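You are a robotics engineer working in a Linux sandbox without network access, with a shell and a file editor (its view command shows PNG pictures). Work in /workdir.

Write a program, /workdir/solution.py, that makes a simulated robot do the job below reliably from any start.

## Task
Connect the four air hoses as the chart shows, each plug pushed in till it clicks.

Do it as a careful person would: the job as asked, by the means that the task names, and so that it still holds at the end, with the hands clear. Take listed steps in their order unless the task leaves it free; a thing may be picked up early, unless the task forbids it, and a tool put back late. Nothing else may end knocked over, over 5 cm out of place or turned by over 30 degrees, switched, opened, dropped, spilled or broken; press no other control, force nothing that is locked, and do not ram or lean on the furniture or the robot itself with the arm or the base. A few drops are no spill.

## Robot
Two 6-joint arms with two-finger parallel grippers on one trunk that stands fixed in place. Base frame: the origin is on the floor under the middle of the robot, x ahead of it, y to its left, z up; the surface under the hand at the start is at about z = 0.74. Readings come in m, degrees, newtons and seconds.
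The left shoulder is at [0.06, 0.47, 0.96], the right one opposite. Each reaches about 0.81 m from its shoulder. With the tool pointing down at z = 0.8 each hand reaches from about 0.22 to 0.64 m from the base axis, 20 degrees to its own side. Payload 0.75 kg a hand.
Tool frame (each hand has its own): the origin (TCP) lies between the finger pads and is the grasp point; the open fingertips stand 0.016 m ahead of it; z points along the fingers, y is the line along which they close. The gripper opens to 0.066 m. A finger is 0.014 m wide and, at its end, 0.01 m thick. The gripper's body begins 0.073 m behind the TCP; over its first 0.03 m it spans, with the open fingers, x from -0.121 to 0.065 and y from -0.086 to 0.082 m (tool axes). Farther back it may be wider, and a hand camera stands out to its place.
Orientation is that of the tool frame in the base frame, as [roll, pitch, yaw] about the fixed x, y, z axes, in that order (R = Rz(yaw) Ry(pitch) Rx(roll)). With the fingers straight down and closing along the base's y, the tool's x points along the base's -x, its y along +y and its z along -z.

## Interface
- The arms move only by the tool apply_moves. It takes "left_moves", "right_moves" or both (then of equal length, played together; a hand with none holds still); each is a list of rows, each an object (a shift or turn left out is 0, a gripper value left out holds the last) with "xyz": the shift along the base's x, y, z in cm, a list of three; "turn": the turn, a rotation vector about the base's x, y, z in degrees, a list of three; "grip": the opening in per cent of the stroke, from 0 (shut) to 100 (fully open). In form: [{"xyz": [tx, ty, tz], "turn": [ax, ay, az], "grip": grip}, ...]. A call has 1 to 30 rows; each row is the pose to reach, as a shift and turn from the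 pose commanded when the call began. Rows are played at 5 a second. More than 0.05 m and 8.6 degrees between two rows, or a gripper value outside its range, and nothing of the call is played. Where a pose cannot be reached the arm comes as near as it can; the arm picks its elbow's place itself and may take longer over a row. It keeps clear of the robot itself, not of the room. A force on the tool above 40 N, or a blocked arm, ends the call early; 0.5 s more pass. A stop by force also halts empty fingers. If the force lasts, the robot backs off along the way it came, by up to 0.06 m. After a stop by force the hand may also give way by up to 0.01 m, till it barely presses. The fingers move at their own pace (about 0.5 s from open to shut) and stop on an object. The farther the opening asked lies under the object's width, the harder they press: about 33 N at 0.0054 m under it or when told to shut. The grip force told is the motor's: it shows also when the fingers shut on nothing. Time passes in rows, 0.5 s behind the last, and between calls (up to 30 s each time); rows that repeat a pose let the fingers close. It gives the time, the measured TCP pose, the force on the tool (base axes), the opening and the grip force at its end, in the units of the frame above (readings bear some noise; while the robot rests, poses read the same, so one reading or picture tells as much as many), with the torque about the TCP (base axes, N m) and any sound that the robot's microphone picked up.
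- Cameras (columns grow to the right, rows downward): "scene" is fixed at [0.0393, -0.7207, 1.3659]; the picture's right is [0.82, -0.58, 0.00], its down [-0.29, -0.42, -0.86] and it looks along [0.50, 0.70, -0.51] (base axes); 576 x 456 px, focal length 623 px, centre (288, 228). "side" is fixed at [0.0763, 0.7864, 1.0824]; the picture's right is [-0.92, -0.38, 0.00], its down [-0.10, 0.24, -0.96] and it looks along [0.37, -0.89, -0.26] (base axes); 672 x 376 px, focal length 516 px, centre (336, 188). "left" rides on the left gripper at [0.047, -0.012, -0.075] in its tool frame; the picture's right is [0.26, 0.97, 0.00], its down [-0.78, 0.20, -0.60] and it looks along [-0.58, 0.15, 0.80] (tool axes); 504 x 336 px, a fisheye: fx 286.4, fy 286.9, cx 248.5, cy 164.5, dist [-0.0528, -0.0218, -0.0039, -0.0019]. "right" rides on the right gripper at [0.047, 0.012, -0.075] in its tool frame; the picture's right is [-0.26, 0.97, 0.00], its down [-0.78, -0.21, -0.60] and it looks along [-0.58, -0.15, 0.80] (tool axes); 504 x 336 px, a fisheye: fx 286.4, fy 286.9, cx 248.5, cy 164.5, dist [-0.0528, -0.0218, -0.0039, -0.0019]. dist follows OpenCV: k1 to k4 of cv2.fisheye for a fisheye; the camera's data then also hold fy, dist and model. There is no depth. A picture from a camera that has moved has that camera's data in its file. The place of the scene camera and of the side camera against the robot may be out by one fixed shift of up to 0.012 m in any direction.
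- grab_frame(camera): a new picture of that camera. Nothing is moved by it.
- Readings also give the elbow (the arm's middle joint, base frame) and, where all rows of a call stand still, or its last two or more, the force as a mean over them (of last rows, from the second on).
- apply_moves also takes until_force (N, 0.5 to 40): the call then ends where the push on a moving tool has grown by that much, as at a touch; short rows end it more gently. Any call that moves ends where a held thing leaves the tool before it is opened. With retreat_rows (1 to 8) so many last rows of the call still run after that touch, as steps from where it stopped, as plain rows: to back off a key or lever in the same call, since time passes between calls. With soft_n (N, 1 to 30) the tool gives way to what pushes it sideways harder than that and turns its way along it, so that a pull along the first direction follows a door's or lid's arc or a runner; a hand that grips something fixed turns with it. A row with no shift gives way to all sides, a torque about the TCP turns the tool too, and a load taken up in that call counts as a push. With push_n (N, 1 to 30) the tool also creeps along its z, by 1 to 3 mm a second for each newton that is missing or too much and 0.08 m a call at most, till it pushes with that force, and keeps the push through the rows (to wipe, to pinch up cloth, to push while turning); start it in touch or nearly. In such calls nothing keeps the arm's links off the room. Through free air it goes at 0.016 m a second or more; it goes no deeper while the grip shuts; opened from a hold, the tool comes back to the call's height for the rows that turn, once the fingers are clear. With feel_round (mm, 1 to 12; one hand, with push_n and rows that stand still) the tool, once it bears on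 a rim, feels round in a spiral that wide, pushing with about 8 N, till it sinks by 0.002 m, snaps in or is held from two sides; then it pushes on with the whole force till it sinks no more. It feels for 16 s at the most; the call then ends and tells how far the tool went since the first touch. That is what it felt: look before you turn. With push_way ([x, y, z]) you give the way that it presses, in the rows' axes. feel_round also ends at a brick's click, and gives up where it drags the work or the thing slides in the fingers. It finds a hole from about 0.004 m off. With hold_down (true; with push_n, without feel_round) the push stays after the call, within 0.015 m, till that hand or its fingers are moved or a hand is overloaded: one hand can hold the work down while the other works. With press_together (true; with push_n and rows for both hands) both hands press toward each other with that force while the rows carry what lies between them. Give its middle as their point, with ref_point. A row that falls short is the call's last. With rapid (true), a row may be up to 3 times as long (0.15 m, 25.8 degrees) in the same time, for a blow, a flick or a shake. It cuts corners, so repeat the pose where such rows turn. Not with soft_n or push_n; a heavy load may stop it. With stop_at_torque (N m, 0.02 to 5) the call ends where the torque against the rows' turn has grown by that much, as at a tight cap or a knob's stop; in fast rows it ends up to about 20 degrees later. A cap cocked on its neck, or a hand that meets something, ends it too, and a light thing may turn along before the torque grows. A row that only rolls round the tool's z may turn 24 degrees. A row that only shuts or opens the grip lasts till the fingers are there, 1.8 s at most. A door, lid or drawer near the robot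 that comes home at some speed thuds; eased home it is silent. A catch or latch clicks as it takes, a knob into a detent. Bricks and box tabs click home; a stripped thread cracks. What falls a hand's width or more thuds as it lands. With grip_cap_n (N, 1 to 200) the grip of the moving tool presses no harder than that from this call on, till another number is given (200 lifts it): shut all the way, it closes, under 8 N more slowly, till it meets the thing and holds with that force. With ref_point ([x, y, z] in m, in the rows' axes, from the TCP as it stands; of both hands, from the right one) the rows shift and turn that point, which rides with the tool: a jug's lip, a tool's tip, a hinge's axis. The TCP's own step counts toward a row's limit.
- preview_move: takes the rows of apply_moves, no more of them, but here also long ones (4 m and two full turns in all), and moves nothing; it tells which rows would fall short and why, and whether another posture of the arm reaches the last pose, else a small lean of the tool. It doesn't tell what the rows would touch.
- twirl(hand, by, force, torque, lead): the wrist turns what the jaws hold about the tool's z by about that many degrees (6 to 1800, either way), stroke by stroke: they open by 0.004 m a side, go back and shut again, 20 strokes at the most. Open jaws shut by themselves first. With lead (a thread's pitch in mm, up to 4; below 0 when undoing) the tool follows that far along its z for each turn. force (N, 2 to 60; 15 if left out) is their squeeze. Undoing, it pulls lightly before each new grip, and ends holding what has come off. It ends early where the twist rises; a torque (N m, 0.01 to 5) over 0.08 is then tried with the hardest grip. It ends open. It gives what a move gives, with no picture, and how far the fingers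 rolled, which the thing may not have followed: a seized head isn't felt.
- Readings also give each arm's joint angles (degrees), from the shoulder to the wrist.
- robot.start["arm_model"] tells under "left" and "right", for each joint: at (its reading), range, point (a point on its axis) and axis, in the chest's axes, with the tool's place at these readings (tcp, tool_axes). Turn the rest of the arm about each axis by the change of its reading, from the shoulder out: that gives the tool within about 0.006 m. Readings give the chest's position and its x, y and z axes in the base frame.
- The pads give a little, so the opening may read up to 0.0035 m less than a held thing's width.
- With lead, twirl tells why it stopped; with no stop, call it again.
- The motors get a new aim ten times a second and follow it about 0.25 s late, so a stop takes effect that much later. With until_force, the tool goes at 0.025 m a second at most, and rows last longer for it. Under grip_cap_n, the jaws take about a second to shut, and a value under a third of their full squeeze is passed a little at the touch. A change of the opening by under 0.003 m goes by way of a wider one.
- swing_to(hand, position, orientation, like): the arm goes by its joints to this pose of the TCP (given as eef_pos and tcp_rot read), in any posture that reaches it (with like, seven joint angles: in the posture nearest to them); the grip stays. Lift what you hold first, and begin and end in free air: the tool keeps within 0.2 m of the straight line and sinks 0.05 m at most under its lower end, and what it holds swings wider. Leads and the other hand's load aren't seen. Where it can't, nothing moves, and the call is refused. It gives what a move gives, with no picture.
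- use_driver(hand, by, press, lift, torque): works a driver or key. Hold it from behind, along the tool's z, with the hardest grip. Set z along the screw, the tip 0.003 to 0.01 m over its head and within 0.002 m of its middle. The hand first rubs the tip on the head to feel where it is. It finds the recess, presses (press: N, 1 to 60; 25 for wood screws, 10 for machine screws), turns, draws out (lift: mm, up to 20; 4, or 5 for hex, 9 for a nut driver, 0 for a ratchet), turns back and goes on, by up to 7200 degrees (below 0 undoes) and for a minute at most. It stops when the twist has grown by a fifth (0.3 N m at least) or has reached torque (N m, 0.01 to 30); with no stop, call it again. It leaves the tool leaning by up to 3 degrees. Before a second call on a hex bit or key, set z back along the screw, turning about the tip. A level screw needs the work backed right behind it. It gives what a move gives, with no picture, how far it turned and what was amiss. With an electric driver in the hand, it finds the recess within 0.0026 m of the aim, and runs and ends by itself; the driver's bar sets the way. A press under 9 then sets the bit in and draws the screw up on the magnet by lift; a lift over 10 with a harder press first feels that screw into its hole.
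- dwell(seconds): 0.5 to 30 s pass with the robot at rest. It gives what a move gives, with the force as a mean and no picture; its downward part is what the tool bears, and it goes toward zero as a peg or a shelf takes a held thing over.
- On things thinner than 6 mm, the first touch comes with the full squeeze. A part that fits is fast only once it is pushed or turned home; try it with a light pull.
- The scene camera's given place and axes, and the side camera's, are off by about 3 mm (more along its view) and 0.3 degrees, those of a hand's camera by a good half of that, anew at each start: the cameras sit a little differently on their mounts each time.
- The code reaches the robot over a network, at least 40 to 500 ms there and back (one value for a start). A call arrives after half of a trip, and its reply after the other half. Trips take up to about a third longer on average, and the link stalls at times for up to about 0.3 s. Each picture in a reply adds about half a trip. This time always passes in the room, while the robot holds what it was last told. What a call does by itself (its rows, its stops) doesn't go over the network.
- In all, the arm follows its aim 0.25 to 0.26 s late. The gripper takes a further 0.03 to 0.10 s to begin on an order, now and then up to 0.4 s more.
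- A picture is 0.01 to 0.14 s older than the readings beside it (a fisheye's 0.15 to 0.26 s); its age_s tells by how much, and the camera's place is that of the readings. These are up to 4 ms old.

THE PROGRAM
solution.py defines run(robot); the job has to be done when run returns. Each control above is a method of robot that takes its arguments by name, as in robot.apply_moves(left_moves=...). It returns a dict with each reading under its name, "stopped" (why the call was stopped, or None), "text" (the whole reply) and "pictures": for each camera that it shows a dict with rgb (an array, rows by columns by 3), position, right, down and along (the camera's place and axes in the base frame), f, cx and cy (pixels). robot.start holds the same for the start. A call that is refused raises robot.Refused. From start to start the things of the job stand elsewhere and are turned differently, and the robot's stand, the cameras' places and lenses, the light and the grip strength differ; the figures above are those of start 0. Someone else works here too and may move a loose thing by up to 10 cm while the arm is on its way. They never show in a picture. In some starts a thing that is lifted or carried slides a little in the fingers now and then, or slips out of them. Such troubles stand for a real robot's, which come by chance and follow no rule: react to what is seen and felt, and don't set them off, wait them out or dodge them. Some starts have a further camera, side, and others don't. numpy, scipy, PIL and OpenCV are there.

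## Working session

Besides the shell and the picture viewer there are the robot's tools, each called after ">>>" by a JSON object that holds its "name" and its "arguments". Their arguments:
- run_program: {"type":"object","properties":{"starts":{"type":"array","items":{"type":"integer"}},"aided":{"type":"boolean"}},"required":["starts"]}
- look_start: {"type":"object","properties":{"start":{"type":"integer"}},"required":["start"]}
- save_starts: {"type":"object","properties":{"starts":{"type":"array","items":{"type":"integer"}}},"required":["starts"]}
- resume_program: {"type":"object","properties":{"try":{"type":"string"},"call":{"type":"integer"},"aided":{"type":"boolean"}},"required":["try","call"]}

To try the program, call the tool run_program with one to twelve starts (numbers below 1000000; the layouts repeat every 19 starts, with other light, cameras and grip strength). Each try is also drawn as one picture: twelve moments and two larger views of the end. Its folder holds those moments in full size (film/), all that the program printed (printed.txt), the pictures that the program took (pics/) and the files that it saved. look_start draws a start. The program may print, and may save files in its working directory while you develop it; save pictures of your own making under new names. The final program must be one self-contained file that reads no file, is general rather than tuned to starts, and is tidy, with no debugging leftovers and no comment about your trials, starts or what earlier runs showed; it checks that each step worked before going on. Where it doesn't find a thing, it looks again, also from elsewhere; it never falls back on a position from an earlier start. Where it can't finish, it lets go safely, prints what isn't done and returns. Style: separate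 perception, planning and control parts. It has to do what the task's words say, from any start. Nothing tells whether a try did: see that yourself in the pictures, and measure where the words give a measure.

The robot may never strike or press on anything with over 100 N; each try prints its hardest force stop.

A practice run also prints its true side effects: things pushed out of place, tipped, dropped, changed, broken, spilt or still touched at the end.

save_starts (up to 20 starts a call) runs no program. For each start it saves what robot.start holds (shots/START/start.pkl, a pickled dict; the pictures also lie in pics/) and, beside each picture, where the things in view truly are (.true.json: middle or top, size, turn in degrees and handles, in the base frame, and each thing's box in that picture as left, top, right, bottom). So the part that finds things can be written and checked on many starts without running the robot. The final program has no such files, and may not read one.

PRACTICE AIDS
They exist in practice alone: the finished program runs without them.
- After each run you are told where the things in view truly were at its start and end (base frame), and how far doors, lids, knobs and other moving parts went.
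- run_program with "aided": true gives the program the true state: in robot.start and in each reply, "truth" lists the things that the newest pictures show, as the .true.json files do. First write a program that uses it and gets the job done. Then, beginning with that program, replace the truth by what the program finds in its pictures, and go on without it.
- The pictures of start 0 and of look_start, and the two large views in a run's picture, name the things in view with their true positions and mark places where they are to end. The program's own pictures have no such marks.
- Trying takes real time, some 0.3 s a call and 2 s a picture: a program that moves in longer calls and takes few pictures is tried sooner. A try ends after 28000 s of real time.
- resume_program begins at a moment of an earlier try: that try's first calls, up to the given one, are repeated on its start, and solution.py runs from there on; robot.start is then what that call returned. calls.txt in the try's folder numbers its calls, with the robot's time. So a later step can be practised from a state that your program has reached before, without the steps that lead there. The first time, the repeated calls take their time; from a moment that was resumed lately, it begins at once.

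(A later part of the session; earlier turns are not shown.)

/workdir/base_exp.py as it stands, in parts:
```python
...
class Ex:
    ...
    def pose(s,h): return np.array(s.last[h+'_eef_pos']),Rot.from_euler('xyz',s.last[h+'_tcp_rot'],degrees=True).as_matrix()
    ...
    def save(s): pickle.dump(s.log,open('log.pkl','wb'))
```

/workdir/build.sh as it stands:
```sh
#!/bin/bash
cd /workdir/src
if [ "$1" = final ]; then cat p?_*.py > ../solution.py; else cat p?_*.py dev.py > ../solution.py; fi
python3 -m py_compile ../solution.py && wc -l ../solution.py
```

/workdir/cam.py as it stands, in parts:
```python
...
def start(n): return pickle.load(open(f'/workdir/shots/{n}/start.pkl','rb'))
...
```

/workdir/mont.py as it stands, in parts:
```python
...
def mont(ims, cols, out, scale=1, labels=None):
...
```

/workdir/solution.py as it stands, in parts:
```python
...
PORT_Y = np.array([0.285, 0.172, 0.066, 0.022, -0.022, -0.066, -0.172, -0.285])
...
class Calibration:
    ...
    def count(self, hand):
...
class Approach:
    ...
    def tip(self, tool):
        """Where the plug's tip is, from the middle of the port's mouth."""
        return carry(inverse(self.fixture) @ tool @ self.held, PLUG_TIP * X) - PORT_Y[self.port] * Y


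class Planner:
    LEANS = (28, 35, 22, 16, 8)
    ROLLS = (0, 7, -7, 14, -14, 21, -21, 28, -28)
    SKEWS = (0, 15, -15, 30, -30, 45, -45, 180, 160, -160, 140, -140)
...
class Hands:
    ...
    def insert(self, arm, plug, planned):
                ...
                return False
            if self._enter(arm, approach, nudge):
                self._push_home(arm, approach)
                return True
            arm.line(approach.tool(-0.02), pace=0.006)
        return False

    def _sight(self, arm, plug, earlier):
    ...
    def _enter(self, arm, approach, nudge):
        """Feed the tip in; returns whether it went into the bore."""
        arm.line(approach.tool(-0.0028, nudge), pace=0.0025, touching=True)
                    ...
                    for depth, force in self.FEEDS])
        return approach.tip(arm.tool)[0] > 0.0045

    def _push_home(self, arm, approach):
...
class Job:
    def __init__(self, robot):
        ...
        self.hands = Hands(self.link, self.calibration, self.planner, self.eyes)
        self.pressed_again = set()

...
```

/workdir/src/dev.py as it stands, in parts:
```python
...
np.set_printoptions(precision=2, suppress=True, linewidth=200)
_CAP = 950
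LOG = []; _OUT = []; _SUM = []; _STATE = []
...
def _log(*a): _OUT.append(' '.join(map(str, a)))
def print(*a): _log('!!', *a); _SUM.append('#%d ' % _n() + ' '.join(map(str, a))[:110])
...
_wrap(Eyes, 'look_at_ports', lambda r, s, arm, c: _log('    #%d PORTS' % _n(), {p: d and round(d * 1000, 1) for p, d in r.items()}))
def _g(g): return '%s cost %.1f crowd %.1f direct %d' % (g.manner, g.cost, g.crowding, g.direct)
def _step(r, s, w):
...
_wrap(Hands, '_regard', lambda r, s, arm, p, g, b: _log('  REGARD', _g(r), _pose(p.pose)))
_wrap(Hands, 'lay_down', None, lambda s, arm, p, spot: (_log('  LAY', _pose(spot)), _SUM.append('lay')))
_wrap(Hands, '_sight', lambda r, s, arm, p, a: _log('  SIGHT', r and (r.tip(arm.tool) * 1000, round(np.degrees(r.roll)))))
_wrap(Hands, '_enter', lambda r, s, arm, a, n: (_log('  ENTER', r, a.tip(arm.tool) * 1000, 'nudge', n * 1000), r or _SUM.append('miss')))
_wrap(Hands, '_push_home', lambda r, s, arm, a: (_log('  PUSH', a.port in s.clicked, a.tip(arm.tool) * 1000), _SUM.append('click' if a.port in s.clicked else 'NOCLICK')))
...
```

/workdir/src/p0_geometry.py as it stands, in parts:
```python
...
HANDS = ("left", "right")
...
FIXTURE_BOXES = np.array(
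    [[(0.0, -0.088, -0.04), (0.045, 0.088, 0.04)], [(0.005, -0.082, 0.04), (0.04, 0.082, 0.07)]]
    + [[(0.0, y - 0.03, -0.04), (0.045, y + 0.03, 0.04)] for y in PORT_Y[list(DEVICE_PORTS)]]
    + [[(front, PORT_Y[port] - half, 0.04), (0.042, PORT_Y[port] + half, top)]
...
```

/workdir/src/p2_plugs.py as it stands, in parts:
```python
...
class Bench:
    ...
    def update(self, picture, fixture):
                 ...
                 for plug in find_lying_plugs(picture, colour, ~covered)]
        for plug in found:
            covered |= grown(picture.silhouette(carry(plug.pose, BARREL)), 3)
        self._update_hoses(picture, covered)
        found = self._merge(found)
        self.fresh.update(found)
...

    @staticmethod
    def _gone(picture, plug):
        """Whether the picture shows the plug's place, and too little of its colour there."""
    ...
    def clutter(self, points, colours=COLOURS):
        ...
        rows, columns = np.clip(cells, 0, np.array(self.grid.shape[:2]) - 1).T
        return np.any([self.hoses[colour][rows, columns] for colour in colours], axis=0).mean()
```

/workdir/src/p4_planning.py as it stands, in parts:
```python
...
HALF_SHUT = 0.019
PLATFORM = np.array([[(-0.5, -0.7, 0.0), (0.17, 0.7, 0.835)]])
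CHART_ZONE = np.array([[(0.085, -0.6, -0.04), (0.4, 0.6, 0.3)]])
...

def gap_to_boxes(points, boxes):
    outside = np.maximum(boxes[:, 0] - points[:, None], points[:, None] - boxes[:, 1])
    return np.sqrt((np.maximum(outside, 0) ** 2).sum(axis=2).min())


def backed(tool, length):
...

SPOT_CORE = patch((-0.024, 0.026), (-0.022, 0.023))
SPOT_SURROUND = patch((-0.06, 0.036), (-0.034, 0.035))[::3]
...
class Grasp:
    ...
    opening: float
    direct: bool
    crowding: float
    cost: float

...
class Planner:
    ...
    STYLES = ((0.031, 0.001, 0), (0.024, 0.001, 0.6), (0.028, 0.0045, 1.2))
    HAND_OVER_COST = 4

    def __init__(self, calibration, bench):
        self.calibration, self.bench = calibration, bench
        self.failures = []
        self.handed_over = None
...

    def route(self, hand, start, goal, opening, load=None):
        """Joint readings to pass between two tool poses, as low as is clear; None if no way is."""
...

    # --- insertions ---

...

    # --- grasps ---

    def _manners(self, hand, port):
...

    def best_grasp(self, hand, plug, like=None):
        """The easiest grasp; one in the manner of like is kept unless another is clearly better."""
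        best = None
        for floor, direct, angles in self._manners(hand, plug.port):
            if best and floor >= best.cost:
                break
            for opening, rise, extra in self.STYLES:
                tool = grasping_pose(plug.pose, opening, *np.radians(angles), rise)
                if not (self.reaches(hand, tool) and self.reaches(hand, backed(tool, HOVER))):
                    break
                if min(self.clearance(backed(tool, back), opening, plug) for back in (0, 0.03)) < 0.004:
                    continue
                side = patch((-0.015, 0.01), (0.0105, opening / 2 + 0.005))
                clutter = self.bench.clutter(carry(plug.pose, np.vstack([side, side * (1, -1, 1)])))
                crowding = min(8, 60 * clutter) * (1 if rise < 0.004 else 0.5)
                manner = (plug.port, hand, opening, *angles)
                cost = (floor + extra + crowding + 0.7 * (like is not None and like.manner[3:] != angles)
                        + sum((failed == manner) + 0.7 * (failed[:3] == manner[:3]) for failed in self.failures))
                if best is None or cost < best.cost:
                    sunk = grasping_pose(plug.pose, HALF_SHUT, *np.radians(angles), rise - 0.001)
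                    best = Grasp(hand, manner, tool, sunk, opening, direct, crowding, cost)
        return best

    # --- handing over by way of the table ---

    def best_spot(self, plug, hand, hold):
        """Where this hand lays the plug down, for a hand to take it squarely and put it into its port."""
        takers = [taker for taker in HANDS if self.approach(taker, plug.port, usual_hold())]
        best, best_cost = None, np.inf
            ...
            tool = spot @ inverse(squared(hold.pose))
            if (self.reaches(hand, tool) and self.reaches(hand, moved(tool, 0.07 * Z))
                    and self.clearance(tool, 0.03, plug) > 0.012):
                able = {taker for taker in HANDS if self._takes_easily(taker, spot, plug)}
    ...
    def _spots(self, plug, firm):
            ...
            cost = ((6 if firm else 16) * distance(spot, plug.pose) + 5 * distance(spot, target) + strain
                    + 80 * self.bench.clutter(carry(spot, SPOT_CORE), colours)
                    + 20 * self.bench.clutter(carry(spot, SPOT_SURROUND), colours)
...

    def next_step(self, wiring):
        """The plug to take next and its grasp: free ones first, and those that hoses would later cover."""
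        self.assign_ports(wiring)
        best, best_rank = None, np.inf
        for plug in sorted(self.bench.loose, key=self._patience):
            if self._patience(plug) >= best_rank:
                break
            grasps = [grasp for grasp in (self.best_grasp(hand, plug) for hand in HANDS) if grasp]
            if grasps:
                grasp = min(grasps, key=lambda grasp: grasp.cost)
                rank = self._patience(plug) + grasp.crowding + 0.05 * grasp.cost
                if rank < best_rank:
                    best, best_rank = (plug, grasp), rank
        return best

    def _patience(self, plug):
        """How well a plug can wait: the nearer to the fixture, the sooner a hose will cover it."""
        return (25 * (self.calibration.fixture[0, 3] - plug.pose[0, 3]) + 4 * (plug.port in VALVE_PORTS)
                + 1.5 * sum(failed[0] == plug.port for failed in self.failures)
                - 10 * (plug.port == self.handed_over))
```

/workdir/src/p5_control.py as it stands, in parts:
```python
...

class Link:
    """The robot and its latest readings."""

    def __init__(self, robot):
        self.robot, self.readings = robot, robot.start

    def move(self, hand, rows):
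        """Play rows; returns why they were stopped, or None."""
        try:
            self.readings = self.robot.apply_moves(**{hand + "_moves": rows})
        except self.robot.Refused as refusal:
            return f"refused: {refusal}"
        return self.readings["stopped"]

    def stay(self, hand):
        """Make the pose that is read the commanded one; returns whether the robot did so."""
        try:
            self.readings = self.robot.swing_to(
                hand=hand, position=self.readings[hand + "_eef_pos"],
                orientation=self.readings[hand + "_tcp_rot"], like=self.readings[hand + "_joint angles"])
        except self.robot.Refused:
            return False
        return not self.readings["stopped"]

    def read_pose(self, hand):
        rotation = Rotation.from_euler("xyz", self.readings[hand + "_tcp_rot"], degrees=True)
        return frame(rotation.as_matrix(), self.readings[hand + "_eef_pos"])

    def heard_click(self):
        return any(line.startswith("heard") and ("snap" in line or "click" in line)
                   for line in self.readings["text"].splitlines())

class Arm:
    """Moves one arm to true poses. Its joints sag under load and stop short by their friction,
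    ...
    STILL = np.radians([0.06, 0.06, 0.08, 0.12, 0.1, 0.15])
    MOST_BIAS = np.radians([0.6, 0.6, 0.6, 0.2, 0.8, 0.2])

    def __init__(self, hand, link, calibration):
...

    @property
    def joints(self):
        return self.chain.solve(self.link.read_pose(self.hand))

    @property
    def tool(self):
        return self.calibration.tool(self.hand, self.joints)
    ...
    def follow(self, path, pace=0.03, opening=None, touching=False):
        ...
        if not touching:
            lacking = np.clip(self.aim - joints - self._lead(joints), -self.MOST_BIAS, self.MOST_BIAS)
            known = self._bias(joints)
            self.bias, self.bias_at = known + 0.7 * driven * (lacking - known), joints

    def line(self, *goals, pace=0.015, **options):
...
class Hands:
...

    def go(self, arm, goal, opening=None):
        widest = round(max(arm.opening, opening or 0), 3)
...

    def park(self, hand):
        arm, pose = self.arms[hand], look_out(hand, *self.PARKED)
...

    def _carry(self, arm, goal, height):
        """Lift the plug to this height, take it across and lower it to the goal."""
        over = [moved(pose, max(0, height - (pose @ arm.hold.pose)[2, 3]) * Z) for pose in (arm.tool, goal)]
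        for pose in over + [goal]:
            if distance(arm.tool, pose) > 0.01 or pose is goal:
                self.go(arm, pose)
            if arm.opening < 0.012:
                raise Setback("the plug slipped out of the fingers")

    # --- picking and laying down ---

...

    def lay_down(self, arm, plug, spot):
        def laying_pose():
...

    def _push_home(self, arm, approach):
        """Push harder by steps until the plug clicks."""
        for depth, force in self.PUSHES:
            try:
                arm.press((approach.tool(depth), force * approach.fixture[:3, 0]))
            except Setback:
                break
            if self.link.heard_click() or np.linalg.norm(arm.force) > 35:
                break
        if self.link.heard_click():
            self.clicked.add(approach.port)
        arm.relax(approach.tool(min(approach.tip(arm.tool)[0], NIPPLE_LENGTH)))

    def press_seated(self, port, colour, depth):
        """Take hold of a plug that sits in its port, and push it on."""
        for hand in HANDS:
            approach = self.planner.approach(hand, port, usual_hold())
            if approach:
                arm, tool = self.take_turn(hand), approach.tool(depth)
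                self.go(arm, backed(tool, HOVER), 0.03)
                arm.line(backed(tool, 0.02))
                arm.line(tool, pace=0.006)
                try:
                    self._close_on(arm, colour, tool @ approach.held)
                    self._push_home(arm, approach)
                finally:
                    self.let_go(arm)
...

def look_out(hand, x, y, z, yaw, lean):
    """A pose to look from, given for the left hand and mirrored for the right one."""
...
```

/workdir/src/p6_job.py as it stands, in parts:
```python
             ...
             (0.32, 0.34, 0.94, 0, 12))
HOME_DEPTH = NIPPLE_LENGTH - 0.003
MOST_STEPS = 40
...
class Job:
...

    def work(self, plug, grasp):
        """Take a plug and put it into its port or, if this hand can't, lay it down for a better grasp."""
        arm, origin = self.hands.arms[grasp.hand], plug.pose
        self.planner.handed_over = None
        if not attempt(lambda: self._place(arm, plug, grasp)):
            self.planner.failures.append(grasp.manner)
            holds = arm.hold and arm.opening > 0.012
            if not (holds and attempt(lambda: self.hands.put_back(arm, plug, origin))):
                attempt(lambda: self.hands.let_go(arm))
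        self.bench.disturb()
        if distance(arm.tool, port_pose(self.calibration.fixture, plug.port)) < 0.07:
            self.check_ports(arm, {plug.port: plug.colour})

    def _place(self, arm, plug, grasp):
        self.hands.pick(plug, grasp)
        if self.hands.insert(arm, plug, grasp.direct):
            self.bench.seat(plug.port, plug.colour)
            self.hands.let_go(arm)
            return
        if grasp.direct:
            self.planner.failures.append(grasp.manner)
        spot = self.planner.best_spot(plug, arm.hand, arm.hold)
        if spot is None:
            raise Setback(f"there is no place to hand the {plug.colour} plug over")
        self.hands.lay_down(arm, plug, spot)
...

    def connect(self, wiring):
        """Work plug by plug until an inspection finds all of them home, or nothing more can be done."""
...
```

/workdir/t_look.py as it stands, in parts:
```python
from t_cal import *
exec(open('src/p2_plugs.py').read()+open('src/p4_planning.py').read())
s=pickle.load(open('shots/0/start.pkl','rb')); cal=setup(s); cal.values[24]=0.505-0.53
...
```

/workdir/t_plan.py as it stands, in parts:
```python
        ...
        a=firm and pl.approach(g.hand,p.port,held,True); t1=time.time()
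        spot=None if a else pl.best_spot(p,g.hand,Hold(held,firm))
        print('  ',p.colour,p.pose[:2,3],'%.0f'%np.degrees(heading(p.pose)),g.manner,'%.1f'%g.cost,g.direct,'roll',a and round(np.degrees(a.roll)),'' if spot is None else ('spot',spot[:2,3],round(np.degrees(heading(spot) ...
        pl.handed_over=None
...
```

```bash
cd /workdir && cat > t_lack2.py <<'E'
from t_rec import *
import glob,re
rows=[]
for f in sorted(glob.glob('runs/011_*')):
    run=f[5:]; log=open(f+'/log.txt').read(); free={int(n) for n in re.findall(r'#(\d+) [lr] t=',log)}
    for m in moves(run):
        if m['n'] not in free or m['stopped']: continue
        dq=m['aims'][-1]-m['aims'][max(0,len(m['aims'])-4)]; q=m['q']; lack=m['aims'][-1]-q; load=m['ch'].holding_torques(q)
        if m['ch'].forward(q)[2,3]<0.775: continue
        ways=np.sign(m['q']-m['q0']); ex=lack-(Arm.SAG*load+ways*(Arm.FRICTION+Arm.FRICTION_BY_LOAD*np.abs(load)))
        tau=m['ch'].torques(q,m['F'])
        rows.append(np.r_[np.degrees(q),np.degrees(m['q']-m['q0']),np.degrees(ex),len(m['aims']),m['n'],int(run.split('start')[1]),np.degrees(dq)])
R=np.array(rows); np.save('lack.npy',R)
for lo,hi in ((30,45),(45,55),(55,65),(65,80),(80,100),(100,150)):
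    for name,sel in (('ext big',R[:,8]<-12),('ext 4-12',(R[:,8]<-4)&(R[:,8]>=-12)),('ext 1-4',(R[:,8]<-1)&(R[:,8]>=-4)),('ret 1-12',(R[:,8]>1)&(R[:,8]<12)),('ret big',R[:,8]>=12)):
        s=sel&(R[:,2]>=lo)&(R[:,2]<hi)
        if s.sum()>1: print(lo,hi,name.ljust(9),str(s.sum()).ljust(3),'mean',R[s,12:18].mean(0),'sd',R[s,12:18].std(0))
E
python3 t_lack2.py
```

```text
30 45 ext big   4   mean [-0.14  0.23 -0.3  -0.04  0.23 -0.19] sd [0.11 0.08 0.1  0.13 0.13 0.13]
45 55 ext big   12  mean [-0.09 -0.04  0.16 -0.12  0.14 -0.13] sd [0.16 0.36 0.76 0.27 0.4  0.24]
45 55 ext 4-12  14  mean [-0.   -0.02 -0.04 -0.19  0.14  0.12] sd [0.11 0.3  0.56 0.28 0.38 0.2 ]
45 55 ext 1-4   15  mean [-0.07 -0.02 -0.24  0.06  0.3  -0.18] sd [0.13 0.23 0.49 0.42 0.31 0.31]
45 55 ret 1-12  12  mean [ 0.05  0.07 -0.22 -0.17  0.32 -0.02] sd [0.1  0.23 0.39 0.15 0.45 0.23]
45 55 ret big   4   mean [-0.07  0.1  -0.04  0.04  0.06 -0.28] sd [0.08 0.23 0.5  0.24 0.37 0.14]
55 65 ext big   12  mean [ 0.02  0.01  0.1  -0.14  0.06  0.06] sd [0.16 0.12 0.3  0.26 0.2  0.28]
55 65 ext 4-12  11  mean [ 0.03  0.01 -0.12  0.09  0.21 -0.19] sd [0.12 0.32 0.63 0.46 0.45 0.45]
55 65 ext 1-4   14  mean [ 0.02  0.13 -0.29  0.07  0.27 -0.01] sd [0.16 0.2  0.59 0.23 0.49 0.34]
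55 65 ret 1-12  17  mean [-0.01  0.08 -0.22  0.02  0.21 -0.11] sd [0.14 0.21 0.47 0.38 0.38 0.41]
55 65 ret big   5   mean [-0.06  0.31 -0.68  0.26  0.52 -0.43] sd [0.11 0.31 0.57 0.37 0.18 0.36]
65 80 ext big   34  mean [-0.07  0.13 -0.15 -0.06  0.12  0.04] sd [0.14 0.29 0.48 0.24 0.3  0.24]
65 80 ext 4-12  11  mean [-0.05  0.04 -0.05 -0.26  0.07  0.07] sd [0.26 0.13 0.28 0.26 0.28 0.24]
65 80 ext 1-4   16  mean [ 0.04 -0.02  0.19 -0.11 -0.07  0.05] sd [0.16 0.2  0.41 0.31 0.19 0.31]
65 80 ret 1-12  24  mean [-0.01  0.09 -0.18 -0.15  0.14  0.1 ] sd [0.16 0.09 0.29 0.29 0.23 0.33]
65 80 ret big   7   mean [-0.12  0.39 -0.1  -0.1   0.14 -0.04] sd [0.18 0.69 0.22 0.2  0.16 0.22]
80 100 ext big   54  mean [-0.06  0.01 -0.01 -0.18  0.08  0.  ] sd [0.15 0.18 0.25 0.23 0.19 0.27]
80 100 ext 4-12  31  mean [-0.05  0.01  0.01 -0.04  0.07  0.04] sd [0.14 0.15 0.26 0.3  0.27 0.3 ]
80 100 ext 1-4   24  mean [-0.02  0.01 -0.05 -0.13  0.08  0.12] sd [0.12 0.19 0.39 0.28 0.34 0.22]
80 100 ret 1-12  52  mean [-0.    0.09 -0.05 -0.02  0.09 -0.11] sd [0.12 0.43 0.27 0.3  0.25 0.36]
80 100 ret big   36  mean [-0.01  0.08 -0.09 -0.14  0.16  0.01] sd [0.1  0.47 0.35 0.3  0.31 0.3 ]
100 150 ext big   14  mean [-0.05  0.03  0.03  0.02  0.1  -0.11] sd [0.13 0.17 0.24 0.24 0.24 0.25]
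100 150 ext 4-12  44  mean [ 0.    0.   -0.02 -0.13  0.04  0.19] sd [0.17 0.2  0.3  0.51 0.28 0.52]
100 150 ext 1-4   43  mean [ 0.03 -0.07  0.04  0.08  0.05 -0.02] sd [0.15 0.2  0.27 0.44 0.29 0.51]
100 150 ret 1-12  75  mean [ 0.01  0.06 -0.05 -0.07  0.08  0.06] sd [0.18 0.3  0.28 0.31 0.27 0.39]
100 150 ret big   119 mean [-0.02  0.02 -0.01  0.    0.04 -0.02] sd [0.17 0.39 0.26 0.43 0.23 0.48]
```

```bash
cd /workdir && cat > t_lack3.py <<'E'
from t_rec import *
import glob,re
SEQ=[]
for f in sorted(glob.glob('runs/011_*')+glob.glob('runs/010_*')):
    run=f[5:]; log=open(f+'/log.txt').read(); free={int(n) for n in re.findall(r'#(\d+) [lr] t=',log)}
    pre={int(n)-1 for n in re.findall(r'#(\d+) press 5',log)}; M=moves(run)
    for h in HANDS:
        S=[]; ways=np.zeros(6)
        for m in M:
            if m['h']!=h: continue
            if m['n'] not in free or m['stopped']: continue
            q=m['q']; ch=m['ch']; load=ch.holding_torques(q); z=ch.forward(q)[2,3]
            d=q-m['q0']; dl=m['aims'][-1]-m['aims'][max(0,len(m['aims'])-3)]; mv=np.abs(d)>Arm.STILL
            ways=np.where(np.abs(dl)>np.radians(0.5),np.sign(dl),np.where(mv,np.sign(d),ways))
            ex=m['aims'][-1]-q-(Arm.SAG*load+ways*(Arm.FRICTION+Arm.FRICTION_BY_LOAD*np.abs(load)))
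            T,ax,pt=ch.posture(q); J=np.cross(ax,T[:3,3]+0.02*T[:3,2]-pt).T
            S.append(dict(q=q,ex=ex,mv=mv,J=J,Jr=ax.T,pre=m['n'] in pre,touch=m['n'] in pre or z<0.774))
        SEQ.append(S)
def sim(limit,gain=0.7,fade=15):
    E=[];P=[]
    for S in SEQ:
        b=np.zeros(6); at=S[0]['q']
        for s in S:
            k=b*np.exp(-(np.abs(s['q']-at)[:3].max()/np.radians(fade))**2); e=s['J']@((k-s['ex'])*s['mv'])*1000
            if s['pre']: P.append(e)
            if not s['touch']: E.append(e); b,at=k+gain*s['mv']*(limit(s)-k),s['q']
    P=np.array(P); lat=np.linalg.norm(P[:,1:],axis=1); return 'all %.2f pre %s lat mean %.2f p90 %.2f max %.1f'%(np.linalg.norm(E,axis=1).mean(),np.sqrt((P**2).mean(0)),lat.mean(),np.percentile(lat,90),lat.max())
print('none',sim(lambda s:0*s['ex']))
for g in (0.5,0.7,0.9):
    print(g,'clip',sim(lambda s:np.clip(s['ex'],-Arm.MOST_BIAS,Arm.MOST_BIAS),g))
    for mm in (3,5): print(g,'scale',mm,sim(lambda s:s['ex']*min(1,mm/1000/np.linalg.norm(s['J']@s['ex']),np.radians(1.6)/np.abs(s['ex']).max()),g))
    W=np.radians([0.6,0.8,1.5,0.5,1.0,0.5]); print(g,'wide',sim(lambda s:np.clip(s['ex'],-W,W),g))
E
python3 t_lack3.py
```

```text
none all 1.86 pre [1.4  1.16 1.49] lat mean 1.51 p90 2.68 max 5.8
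0.5 clip all 1.95 pre [0.95 1.   1.26] lat mean 1.33 p90 2.72 max 4.3
0.5 scale 3 all 1.86 pre [0.94 0.93 1.01] lat mean 1.17 p90 2.00 max 3.5
0.5 scale 5 all 1.91 pre [0.87 0.87 0.88] lat mean 1.08 p90 1.89 max 2.9
0.5 wide all 1.94 pre [0.84 0.87 0.87] lat mean 1.08 p90 1.90 max 2.9
0.7 clip all 2.05 pre [0.95 0.99 1.24] lat mean 1.31 p90 2.35 max 4.5
0.7 scale 3 all 1.93 pre [0.91 0.89 0.94] lat mean 1.12 p90 1.80 max 3.1
0.7 scale 5 all 2.00 pre [0.87 0.84 0.82] lat mean 1.03 p90 1.70 max 3.0
0.7 wide all 2.04 pre [0.84 0.84 0.82] lat mean 1.04 p90 1.68 max 3.0
0.9 clip all 2.17 pre [0.98 1.01 1.23] lat mean 1.31 p90 2.08 max 4.6
0.9 scale 3 all 2.02 pre [0.92 0.89 0.9 ] lat mean 1.10 p90 1.81 max 3.0
0.9 scale 5 all 2.11 pre [0.89 0.85 0.78] lat mean 1.02 p90 1.71 max 3.0
0.9 wide all 2.17 pre [0.88 0.85 0.8 ] lat mean 1.03 p90 1.71 max 3.0
```

```bash
cd /workdir && cat > t_feet.py <<'E'
from t_view import *
ims=[];lab=[]
for run,n in (('011_start9',151),('011_start9',164),('011_start16',96),('011_start5',132)):
    pic,im,s=load(run,n); k=2500
    xs,ys=np.meshgrid(np.arange(0.07,-0.03,-1/k),np.arange(0.0,-0.36,-1/k),indexing='ij')
    g=carry(s['fixture'],np.dstack([xs,ys,np.full_like(xs,-0.037)])); u=pic.project(g).astype(np.float32)
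    f=cv2.remap(im,u[...,0],u[...,1],cv2.INTER_CUBIC)
    for x in (0,0.02,0.04): r=int((0.07-x)*k); f[r,::4]=(255,0,255)
    for y in np.arange(0,0.36,0.02): f[::4,int(y*k)]=(255,0,255)
    ims.append(f); lab.append(f'{run}#{n}')
mont(ims,1,'v/a.png',1,lab)
E
python3 t_feet.py
```

```text
(no output)
```

View /workdir/v/a.png

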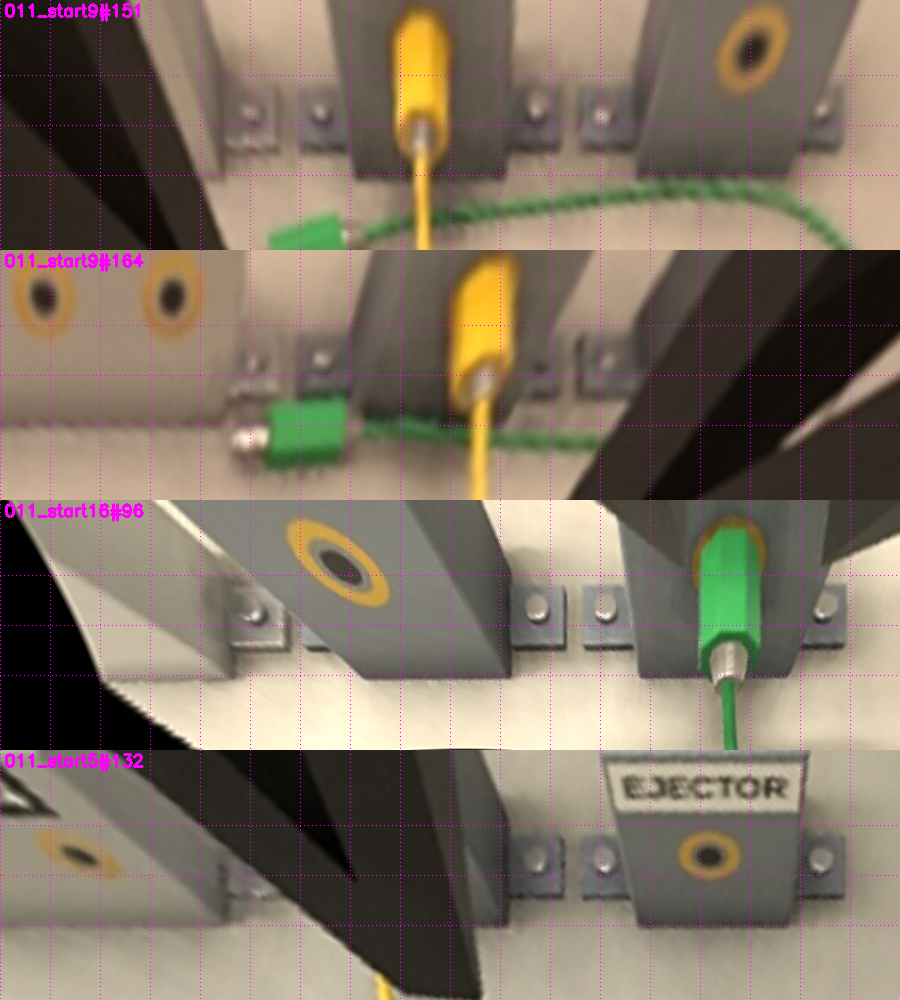

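```bash
cd /workdir && cp -r src src_011 && cat sub.py && python3 - <<'E'
from sub import *
# geometry
sub('p0','''    [[(0.0, -0.088, -0.04), (0.045, 0.088, 0.04)], [(0.005, -0.082, 0.04), (0.04, 0.082, 0.07)]]
''','''    [[(0.0, -0.088, -0.04), (0.045, 0.088, 0.04)], [(0.005, -0.082, 0.04), (0.04, 0.082, 0.07)],
     [(0.011, -0.337, -0.04), (0.035, 0.337, -0.034)]]
''')
# hose map
sub('p2','''        for plug in found:
            covered |= grown(picture.silhouette(carry(plug.pose, BARREL)), 3)
        self._update_hoses(picture, covered)
''','''        for plug in found + self.loose:
            picture.traces[plug.colour] &= ~grown(picture.silhouette(carry(plug.pose, 1.15 * BARREL)), 3)
        self._update_hoses(picture, covered)
''')
sub('p2','''        return np.any([self.hoses[colour][rows, columns] for colour in colours], axis=0).mean()
''','''        return np.mean(np.any([self.hoses[colour][rows, columns] for colour in colours], axis=0))
''')
# planning
sub('p4','(0.17, 0.7, 0.835)','(0.185, 0.7, 0.845)')
sub('p4','''def gap_to_boxes(points, boxes):
    outside = np.maximum(boxes[:, 0] - points[:, None], points[:, None] - boxes[:, 1])
    return np.sqrt((np.maximum(outside, 0) ** 2).sum(axis=2).min())
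''','''def gap_to_boxes(points, boxes):
    """The least distance between the points and the boxes; below zero if a point is inside."""
    outside = np.maximum(boxes[:, 0] - points[:, None], points[:, None] - boxes[:, 1])
    return np.sqrt((np.maximum(outside, 0) ** 2).sum(axis=2).min()) or outside.max(axis=2).min()
''')
sub('p4','''    direct: bool
    crowding: float
''','''    direct: bool
''')
sub('p4','''    HAND_OVER_COST = 4
''','''    HAND_OVER_COST = 4
    # How far a way rises over its ends, and how far it draws back from the fixture meanwhile.
    DETOURS = ((0, 0), (0.03, 0), (0, 0.04), (0.03, 0.04), (0.06, 0), (0.06, 0.05), (0.1, 0), (0.15, 0),
               (0.15, 0.06))
''')
between('p4','    def route(self','    # --- insertions ---','''    def route(self, hand, start, goal, opening, load=None, height=0.0):
        """Joint readings to pass between two tool poses, at this height or as low as is clear.

        Near its ends a way may be as narrow as they are. None if no way is clear.
        """
        def room(tool):
            return min(self.clearance(tool, opening), self._load_clearance(tool, load) + 0.008)

        def is_clear(tool):
            needed = min(0.012, *(gap - 0.002 + 0.05 * distance(tool, end) for end, gap in ends))
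            return tool[2, 3] > floor and room(tool) > needed

        ends = [(start, room(start)), (goal, room(goal))]
        floor = min(start[2, 3], goal[2, 3], TABLE_Z + 0.08) - 0.012
        for rise, back in self.DETOURS if ends[1][1] > 0 else ():
            level = max(start[2, 3], goal[2, 3], height) + rise
            over = [moved(end, (-back, 0, level - end[2, 3])) for end, _ in ends] * bool(rise or back or height)
            path = [self.calibration.joints(hand, pose) for pose in (start, *over, goal)]
            if all(is_clear(self.calibration.tool(hand, joints)) for first, second in zip(path, path[1:])
                   for joints in np.linspace(first, second, 12)):
                return path[1:]
        return None

    def _load_clearance(self, tool, load):
        if load is None:
            return np.inf
        points = carry(inverse(self.calibration.fixture) @ tool @ load, np.vstack([BARREL, NIPPLE]))
        return gap_to_boxes(points, FIXTURE_BOXES)

''')
between('p4','    def best_grasp(self','    # --- handing over','''    def best_grasp(self, hand, plug, like=None):
        """The easiest grasp; one in the manner of like is kept unless another is clearly better."""
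        best = None
        failures = [manner for manner in self.failures if manner[:2] == (plug.port, hand)]
        for floor, direct, angles in self._manners(hand, plug.port):
            if best and floor >= best.cost:
                break
            kept = like is not None and like.manner[3:] == angles
            for opening, rise, extra in self.STYLES:
                tool = grasping_pose(plug.pose, opening, *np.radians(angles), rise)
                if not (self.reaches(hand, tool, kept) and self.reaches(hand, backed(tool, HOVER), kept)):
                    break
                if (min(self.clearance(backed(tool, back), opening, plug) for back in (0, 0.03, HOVER))
                        < (0.002 if kept else 0.004)):
                    continue
                crowding = min(8, 60 * self.bench.clutter(carry(plug.pose, finger_room(opening))))
                cost = (floor + extra + crowding * (1 if rise < 0.004 else 0.5)
                        + 1.5 * (like is not None and not kept)
                        + sum(0.5 * (failed[2] == opening) + 1.2 * (failed[3:] == angles) for failed in failures))
                if best is None or cost < best.cost:
                    sunk = grasping_pose(plug.pose, HALF_SHUT, *np.radians(angles), rise - 0.001)
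                    best = Grasp(hand, (plug.port, hand, opening, *angles), tool, sunk, opening, direct, cost)
        return best

''')
sub('p4','''SPOT_CORE = patch(''','''def finger_room(opening):
    """Points beside a lying plug where the fingers come down."""
    side = patch((-0.015, 0.01), (0.0105, opening / 2 + 0.005))
    return np.vstack([side, side * (1, -1, 1)])


SPOT_CORE = patch(''')
sub('p4','''    def best_spot(self, plug, hand, hold):
        """Where this hand lays the plug down, for a hand to take it squarely and put it into its port."""
''','''    def best_spot(self, plug, hand, hold, shunned):
        """Where this hand lays the plug down, for a hand to take it squarely and put it into its port."""
''')
sub('p4','''            if (self.reaches(hand, tool) and self.reaches(hand, moved(tool, 0.07 * Z))
''','''            if (all(distance(spot, other) > 0.045 for other in shunned)
                    and self.reaches(hand, tool) and self.reaches(hand, moved(tool, 0.07 * Z))
''')
sub('p4','''                    + 80 * self''','''                    + 0.2 * sum(self._hindrance(spot, other.port) for other in others)
                    + 80 * self''')
between('p4','    def next_step(self','\0','''    def next_step(self, wiring):
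        """The plug to take next and its grasp, or None."""
        self.assign_ports(wiring)
        best, best_rank = None, np.inf
        for plug in sorted(self.bench.loose, key=self._patience):
            if self._patience(plug) >= best_rank:
                break
            grasps = [grasp for grasp in (self.best_grasp(hand, plug) for hand in HANDS) if grasp]
            if grasps:
                grasp = min(grasps, key=lambda grasp: grasp.cost)
                rank = self._patience(plug) + 0.05 * grasp.cost
                if rank < best_rank:
                    best, best_rank = (plug, grasp), rank
        return best

    def _patience(self, plug):
        """How well a plug can wait. The nearer to the fixture, the sooner a hose will cover it; it
        should wait for a hose that lies on it to go, and for the plugs before its port."""
        others = [other for other in self.bench.loose if other.colour != plug.colour]
        covered = self.bench.clutter(carry(plug.pose, finger_room(0.028)), {other.colour for other in others})
        return (25 * (self.calibration.fixture[0, 3] - plug.pose[0, 3]) + 4 * (plug.port in VALVE_PORTS)
                + min(4, 30 * covered) + self.hindrance(plug)
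                + 1.5 * sum(failed[0] == plug.port for failed in self.failures)
                - 10 * (plug.port == self.handed_over))

    def hindrance(self, plug):
        """How much this plug, once home, would hinder the grasping of the other hoses' plugs."""
        return sum(self._hindrance(other.pose, plug.port) for other in self.bench.loose
                   if other.colour != plug.colour)

    def _hindrance(self, pose, port):
        """From 0 to 10: how much a plug in this port, and its hose, hang over a plug that lies here."""
        gap = np.linalg.norm((port_pose(self.calibration.fixture, port) - pose)[:2, 3])
        return np.interp(gap, (0.07, 0.11), (10, 0))


''') if False else None
s=open('src/p4_planning.py').read(); i=s.index('    def next_step(self')
open('src/p4_planning.py','w').write(s[:i]+'''    def next_step(self, wiring):
        """The plug to take next and its grasp, or None."""
        self.assign_ports(wiring)
        best, best_rank = None, np.inf
        for plug in sorted(self.bench.loose, key=self._patience):
            if self._patience(plug) >= best_rank:
                break
            grasps = [grasp for grasp in (self.best_grasp(hand, plug) for hand in HANDS) if grasp]
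            if grasps:
                grasp = min(grasps, key=lambda grasp: grasp.cost)
                rank = self._patience(plug) + 0.05 * grasp.cost
                if rank < best_rank:
                    best, best_rank = (plug, grasp), rank
        return best

    def _patience(self, plug):
        """How well a plug can wait. The nearer to the fixture, the sooner a hose will cover it; it
        should wait for a hose that lies on it to go, and for the plugs before its port."""
        others = {other.colour for other in self.bench.loose} - {plug.colour}
        covered = self.bench.clutter(carry(plug.pose, finger_room(0.028)), others)
        return (25 * (self.calibration.fixture[0, 3] - plug.pose[0, 3]) + 4 * (plug.port in VALVE_PORTS)
                + min(4, 30 * covered) + self.hindrance(plug)
                + 1.5 * sum(failed[0] == plug.port for failed in self.failures)
                - 10 * (plug.port == self.handed_over))

    def hindrance(self, plug):
        """How much this plug, once home, would hinder the grasping of the other hoses' plugs."""
        return sum(self._overhang(plug.port, other.pose) for other in self.bench.loose
                   if other.colour != plug.colour)

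    def _overhang(self, port, pose):
        """From 0 to 10: how much a plug in this port, and its hose, hang over a plug that lies here."""
        gap = np.linalg.norm((port_pose(self.calibration.fixture, port) - pose)[:2, 3])
        return np.interp(gap, (0.075, 0.115), (10, 0))


''')
sub('p4','self._hindrance(spot, other.port) for other in others)','self._overhang(other.port, spot) for other in others)')
E
sed -i "s/pl.best_spot(p,g.hand,Hold(held,firm))/pl.best_spot(p,g.hand,Hold(held,firm),[])/; s/'%.1fs %.1fs'%(t1-t,time.time()-t1))/'HIND %.1f'%pl.hindrance(p) if pl.hindrance(p)>0.5 else '')/" t_plan.py; nproc; (for n in $(seq 0 18); do echo $n; done) | xargs -P 4 -I{} sh -c 'python3 t_plan.py {} > v/plan{}.txt 2>&1'; for n in $(seq 0 18); do echo -n "L$n: "; awk 'NR>1{printf "%s", substr($1,1,1)} /\([0-9],/{match($0,/\([0-9], .[lr]/); printf "%s%s", substr($0,RSTART+1,1), toupper(substr($0,RSTART+5,1))} /spot/{printf "*"} /HIND/{printf "(H%s)", $NF} NR>1{printf " "} END{print ""}' v/plan$n.txt; done
```

```text
def sub(path, old, new, count=1):
    path='/workdir/src/'+[f for f in __import__('os').listdir('/workdir/src') if f.startswith(path)][0]
    s=open(path).read(); assert old in s, old; open(path,'w').write(s.replace(old,new,count))
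def between(path, start, end, new):
    path='/workdir/src/'+[f for f in __import__('os').listdir('/workdir/src') if f.startswith(path)][0]
    s=open(path).read(); a=s.index(start); b=s.index(end,a) if end else len(s); open(path,'w').write(s[:a]+new+s[b:])
2
L0: g7R r1L b0L g3R y6R r5L y2R b4L d 
L1: g7R r1L b0L y2L g3R*(H2.5) g3L(H2.5) y6R r5L b4L d 
L2: r1L b0L y6R g7R r5L* r5R b4L y2R g3R d 
L3: g7R r1L b0L y6R g3R r5L b4R y2R d 
L4: g7R r1L y6R b0L g3R r5R y2R b4L* b4R d 
L5: r1L* r1L g7R b0L r5L y6R(H2.6) g3R b4L y2R* y2L d 
L6: r1L b0L g7R y6R r5L b4L g3R y2R* y2L d 
L7: g7R b0L r1L b4L g3R y6R r5L y2R* y2L d 
L8: g7R* g7R r1L b0L y6R(H2.2) g3R y2R r5R b4L d 
L9: g7R* g7R r1L b0L y2R g3R(H3.4) y6R r5L b4L d 
L10: g7R r1L b0L g3R y6R r5L* r5R b4R y2R d 
L11: r1L g7R b0L y6R g3R r5L b4L y2R d 
L12: r1L g7R b0L r5L g3R y6R b4L y2R d 
L13: r1L g7R b0L y6R(H4.2) r5L* r5R g3R y2R b4L d 
L14: g7R* g7R r1L b0L y6R g3R r5L* r5R b4R y2R d 
L15: r1L g7R y6R b0L r5L g3R b4L y2R d 
L16: r1L* r1L g7R b0L r5L* r5R g3R y6R b4L y2R d 
L17: r1L* r1L g7R y6R b0L r5L g3R y2R* y2L b4L d 
L18: r1L* r1L g7R y6R g3R r5L* r5R b0L y2R b4R d 
```

```bash
cd /workdir && python3 - <<'E'
from sub import *
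sub('p4','(0.075, 0.115), (10, 0)','(0.07, 0.105), (10, 0)')
sub('p4','''                + min(4, 30 * covered) + self.hindrance(plug)
''','''                + min(4, 30 * covered) + sum(self._overhang(plug.port, other.pose) for other in others)
''')
sub('p4','''        others = {other.colour for other in self.bench.loose} - {plug.colour}
        covered = self.bench.clutter(carry(plug.pose, finger_room(0.028)), others)
''','''        others = [other for other in self.bench.loose if other.colour != plug.colour]
        covered = self.bench.clutter(carry(plug.pose, finger_room(0.028)), {other.colour for other in others})
''')
between('p4','    def hindrance(self','    def _overhang','')
# link
between('p5','class Link:','    def read_pose','''class Link:
    """The robot, its latest readings and the number of clicks that it has heard."""

    def __init__(self, robot):
        self.robot, self.readings, self.clicks = robot, robot.start, 0

    def _listen(self, reply):
        self.clicks += any(line.startswith("heard") and ("snap" in line or "click" in line)
                           for line in reply["text"].splitlines())
        return reply

    def move(self, hand, rows):
        """Play rows; returns why they were stopped, or None."""
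        try:
            self.readings = self._listen(self.robot.apply_moves(**{hand + "_moves": rows}))
        except self.robot.Refused as refusal:
            return f"refused: {refusal}"
        return self.readings["stopped"]

    def stay(self, hand):
        """Make the pose that is read the commanded one; returns whether the robot did so."""
        try:
            self.readings = self._listen(self.robot.swing_to(
                hand=hand, position=self.readings[hand + "_eef_pos"],
                orientation=self.readings[hand + "_tcp_rot"], like=self.readings[hand + "_joint angles"]))
        except self.robot.Refused:
            return False
        return not self.readings["stopped"]

''')
between('p5','    def heard_click','class Arm:','\n')
sub('p5','''    MOST_BIAS = np.radians([0.6, 0.6, 0.6, 0.2, 0.8, 0.2])
''','''    MOST_BIAS = (0.004, np.radians(1.6))  # At the tool, and in a joint.
''')
sub('p5','''            lacking = np.clip(self.aim - joints - self._lead(joints), -self.MOST_BIAS, self.MOST_BIAS)
            known = self._bias(joints)
            self.bias, self.bias_at = known + 0.7 * driven * (lacking - known), joints
''','''            self._learn(joints, driven)

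    def _learn(self, joints, driven):
        lacking, known = self.aim - joints - self._lead(joints), self._bias(joints)
        size = (distance(self.chain.forward(joints), self.chain.forward(joints + lacking)), np.abs(lacking).max())
        lacking /= max(1, *np.divide(size, self.MOST_BIAS))
        self.bias, self.bias_at = known + 0.7 * driven * (lacking - known), joints
''')
between('p5','    def go(self, arm','    def park','''    def go(self, arm, goal, opening=None, height=0.0):
        widest = round(max(arm.opening, opening or 0), 3)
        path = self.planner.route(arm.hand, arm.tool, goal, widest, arm.hold and arm.hold.pose, height)
        if path is None:
            raise Setback(f"there is no clear way for the {arm.hand} hand")
        arm.follow(path, pace=0.02 if arm.hold else 0.04, opening=opening)

''')
between('p5','    def _carry(self','    # --- picking','''    def _carry(self, arm, goal, height):
        """Lift the plug to this height, take it across and lower it to the goal."""
        self.go(arm, goal, height=height + goal[2, 3] - (goal @ arm.hold.pose)[2, 3])
        if not arm.holds:
            raise Setback("the plug slipped out of the fingers")

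''')
sub('p5','''    @property
    def force(self):''','''    @property
    def holds(self):
        return self.hold is not None and self.opening > 0.012

    @property
    def force(self):''')
between('p5','    def lay_down(self','    @staticmethod\n    def let_go','''    def set_aside(self, arm, plug, shunned):
        """Lay the held plug down where it can be grasped well; the place joins the shunned ones."""
        tip = carry(inverse(self.planner.calibration.fixture) @ arm.tool @ arm.hold.pose, PLUG_TIP * X)
        if tip[0] > -0.008 and abs(tip[2]) < 0.02:
            arm.line(moved(arm.tool, -(tip[0] + STAND_OFF) * X), pace=0.006)
        spot = self.planner.best_spot(plug, arm.hand, arm.hold, shunned)
        if spot is None:
            raise Setback(f"there is no place to lay the {plug.colour} plug down")
        shunned.append(spot)
        self._lay_down(arm, plug, spot)

    def _lay_down(self, arm, plug, spot):
        def laying_pose():
            tool = spot @ inverse(squared(arm.hold.pose))
            return moved(tool, max(0, TABLE_Z + 0.001 - carry(tool, finger_points(0.02))[:, 2].min()) * Z)

        height = min(CARRY_Z, TABLE_Z + 0.03 + 0.3 * distance(arm.tool, laying_pose()))
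        self._carry(arm, moved(laying_pose(), 0.022 * Z), height)
        self.eyes.look_at_held(arm, plug.colour)
        arm.line(laying_pose(), pace=0.006, touching=True)
        if arm.tool[2, 3] > laying_pose()[2, 3] + 0.008:
            arm.line(moved(arm.tool, 0.015 * Z))
            raise Setback(f"something lies under the {plug.colour} plug")
        plug.pose = spot
        self.let_go(arm)

''')
between('p5','    def _push_home','def look_out','''    def _push_home(self, arm, approach):
        """Push harder by steps until the plug clicks."""
        clicks = self.link.clicks
        for depth, force in self.PUSHES:
            pressed = attempt(lambda: arm.press((approach.tool(depth), force * approach.fixture[:3, 0])))
            if not pressed or self.link.clicks > clicks or np.linalg.norm(arm.force) > 35:
                break
        arm.relax(approach.tool(min(approach.tip(arm.tool)[0], NIPPLE_LENGTH)))
        if self.link.clicks > clicks:
            self.clicked.add(approach.port)

    def press_seated(self, port, colour, depth):
        """Take hold of a plug that sits in its port, and push it on."""
        hand, approach = self.planner.strongest_approach(port)
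        arm, tool = self.take_turn(hand), approach.tool(depth)
        self.go(arm, backed(tool, HOVER), 0.03)
        arm.line(backed(tool, 0.02))
        arm.line(tool, pace=0.006)
        try:
            self._close_on(arm, colour, tool @ approach.held)
            self._push_home(arm, approach)
        finally:
            self.let_go(arm)


''')
sub('p4','''    # --- grasps ---
''','''    def strongest_approach(self, port):
        """The hand that reaches a seated plug with its elbow bent the most, and its approach."""
        def elbow(choice):
            hand, approach = choice
            return self.calibration.joints(hand, approach.tool(0))[2] if approach else -np.inf

        return max(((hand, self.approach(hand, port, usual_hold(), True)) for hand in HANDS), key=elbow)

    # --- grasps ---
''')
sub('p5','''        hand, approach = self.planner.strongest_approach(port)
''','''        hand, approach = self.planner.strongest_approach(port)
        if approach is None:
            raise Setback(f"the seated {colour} plug is out of reach")
''')
# job
sub('p6','HOME_DEPTH = NIPPLE_LENGTH - 0.003','HOME_DEPTH = NIPPLE_LENGTH - 0.002')
between('p6','    def work(self','    def connect','''    def work(self, plug, grasp):
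        """Take a plug and put it into its port or, if this hand can't, lay it down for a better grasp."""
        arm, shunned = self.hands.arms[grasp.hand], []
        self.planner.handed_over = None
        if not attempt(lambda: self._plug_in(arm, plug, grasp)):
            self.planner.failures.append(grasp.manner)
        for _ in range(3):
            if arm.holds and attempt(lambda: self.hands.set_aside(arm, plug, shunned)):
                self.planner.handed_over = plug.port
        if arm.opening < 0.02 or arm.tool[2, 3] < TABLE_Z + 0.05:
            attempt(lambda: self.hands.let_go(arm))
        self.bench.disturb()
        if distance(arm.tool, port_pose(self.calibration.fixture, plug.port)) < 0.07:
            self.check_ports(arm, {plug.port: plug.colour})

    def _plug_in(self, arm, plug, grasp):
        self.hands.pick(plug, grasp)
        if self.hands.insert(arm, plug, grasp.direct):
            self.bench.seat(plug.port, plug.colour)
            self.hands.let_go(arm)
        elif grasp.direct:
            self.planner.failures.append(grasp.manner)

''')
s=open('src/dev.py').read()
s=s.replace("'%s cost %.1f crowd %.1f direct %d' % (g.manner, g.cost, g.crowding, g.direct)","'%s cost %.1f direct %d' % (g.manner, g.cost, g.direct)").replace("_wrap(Hands, 'lay_down'","_wrap(Hands, '_lay_down'")
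open('src/dev.py','w').write(s)
E
sed -i "s/'HIND %.1f'%pl.hindrance(p) if pl.hindrance(p)>0.5 else '')/'')/" t_plan.py; ./build.sh; sed -n '/def check_ports/,/return list/p' src/p6_job.py; grep cpu runs/011_start0/log.txt
```

```text
2154 ../solution.py
    def check_ports(self, arm, colours):
        """Note which of these ports hold their plugs; returns the ports that were in view.

        A plug that sits short of home, or wasn't heard to click, is pushed once more.
        """
        depths = self.eyes.look_at_ports(arm, colours)
        for port, depth in depths.items():
            self.bench.home.pop(port, None)
            if depth is None:
                continue
            sure = depth > HOME_DEPTH and port in self.hands.clicked
            if not sure and port not in self.pressed_again:
                self.pressed_again.add(port)
                attempt(lambda: self.hands.press_seated(port, colours[port], depth))
            self.bench.seat(port, colours[port])
        return list(depths)
cpu {'route': 2, 'follow': 3, 'picture': 8, 'locate': 8, 'look': 35, '_take_best': 2, 'read_chart': 4, 'survey': 9, 'next_step': 9, '_regard': 17, 'grip': 0, 'look_at_held': 7, '_sight': 5, 'best_spot': 1, 'lay_down': 1, 'press': 1, '_enter': 1, '_push_home': 0, 'look_at_ports': 3, 'press_seated': 0, 'inspect': 2}
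```

```bash
cd /workdir && python3 - <<'E'
from sub import *
sub('p5','''            if self._enter(arm, approach, nudge):
                self._push_home(arm, approach)
                return True
''','''            self._enter(arm, approach, nudge)
            if approach.entered(arm.tool):
                attempt(lambda: self._push_home(arm, approach))
            if approach.entered(arm.tool):
                return True
''')
sub('p5','''        """Feed the tip in; returns whether it went into the bore."""''','''        """Feed the tip into the bore."""''')
sub('p5','''        return approach.tip(arm.tool)[0] > 0.0045
''','')
sub('p4','''- PORT_Y[self.port] * Y

''','''- PORT_Y[self.port] * Y

    def entered(self, tool):
        return self.tip(tool)[0] > 0.0045

''')
sub('p5','''        arm.relax(approach.tool(min(approach.tip(arm.tool)[0], NIPPLE_LENGTH)))
        if self.link.clicks > clicks:
''','''        attempt(lambda: arm.relax(approach.tool(min(approach.tip(arm.tool)[0], NIPPLE_LENGTH))))
        if self.link.clicks > clicks:
''')
sub('p5','''                attempt(lambda: self._push_home(arm, approach))
''','''                self._push_home(arm, approach)
''')
sub('p6','self.pressed_again = set()','self.pressed_again = []')
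sub('p6','''            if not sure and port not in self.pressed_again:
                self.pressed_again.add(port)
''','''            if not sure and self.pressed_again.count(port) < 2:
                self.pressed_again.append(port)
''')
sub('p6','is pushed once more.','is pushed again.')
s=open('src/dev.py').read()
s=s.replace("(_log('  ENTER', r, a.tip(arm.tool) * 1000, 'nudge', n * 1000), r or _SUM.append('miss'))","(_log('  ENTER', a.entered(arm.tool), a.tip(arm.tool) * 1000, 'nudge', n * 1000), a.entered(arm.tool) or _SUM.append('miss'))").replace('_CAP = 950','_CAP = 1200')
open('src/dev.py','w').write(s)
E
./build.sh; python3 -m pyflakes solution.py 2>/dev/null | head
```

```text
2158 ../solution.py
```

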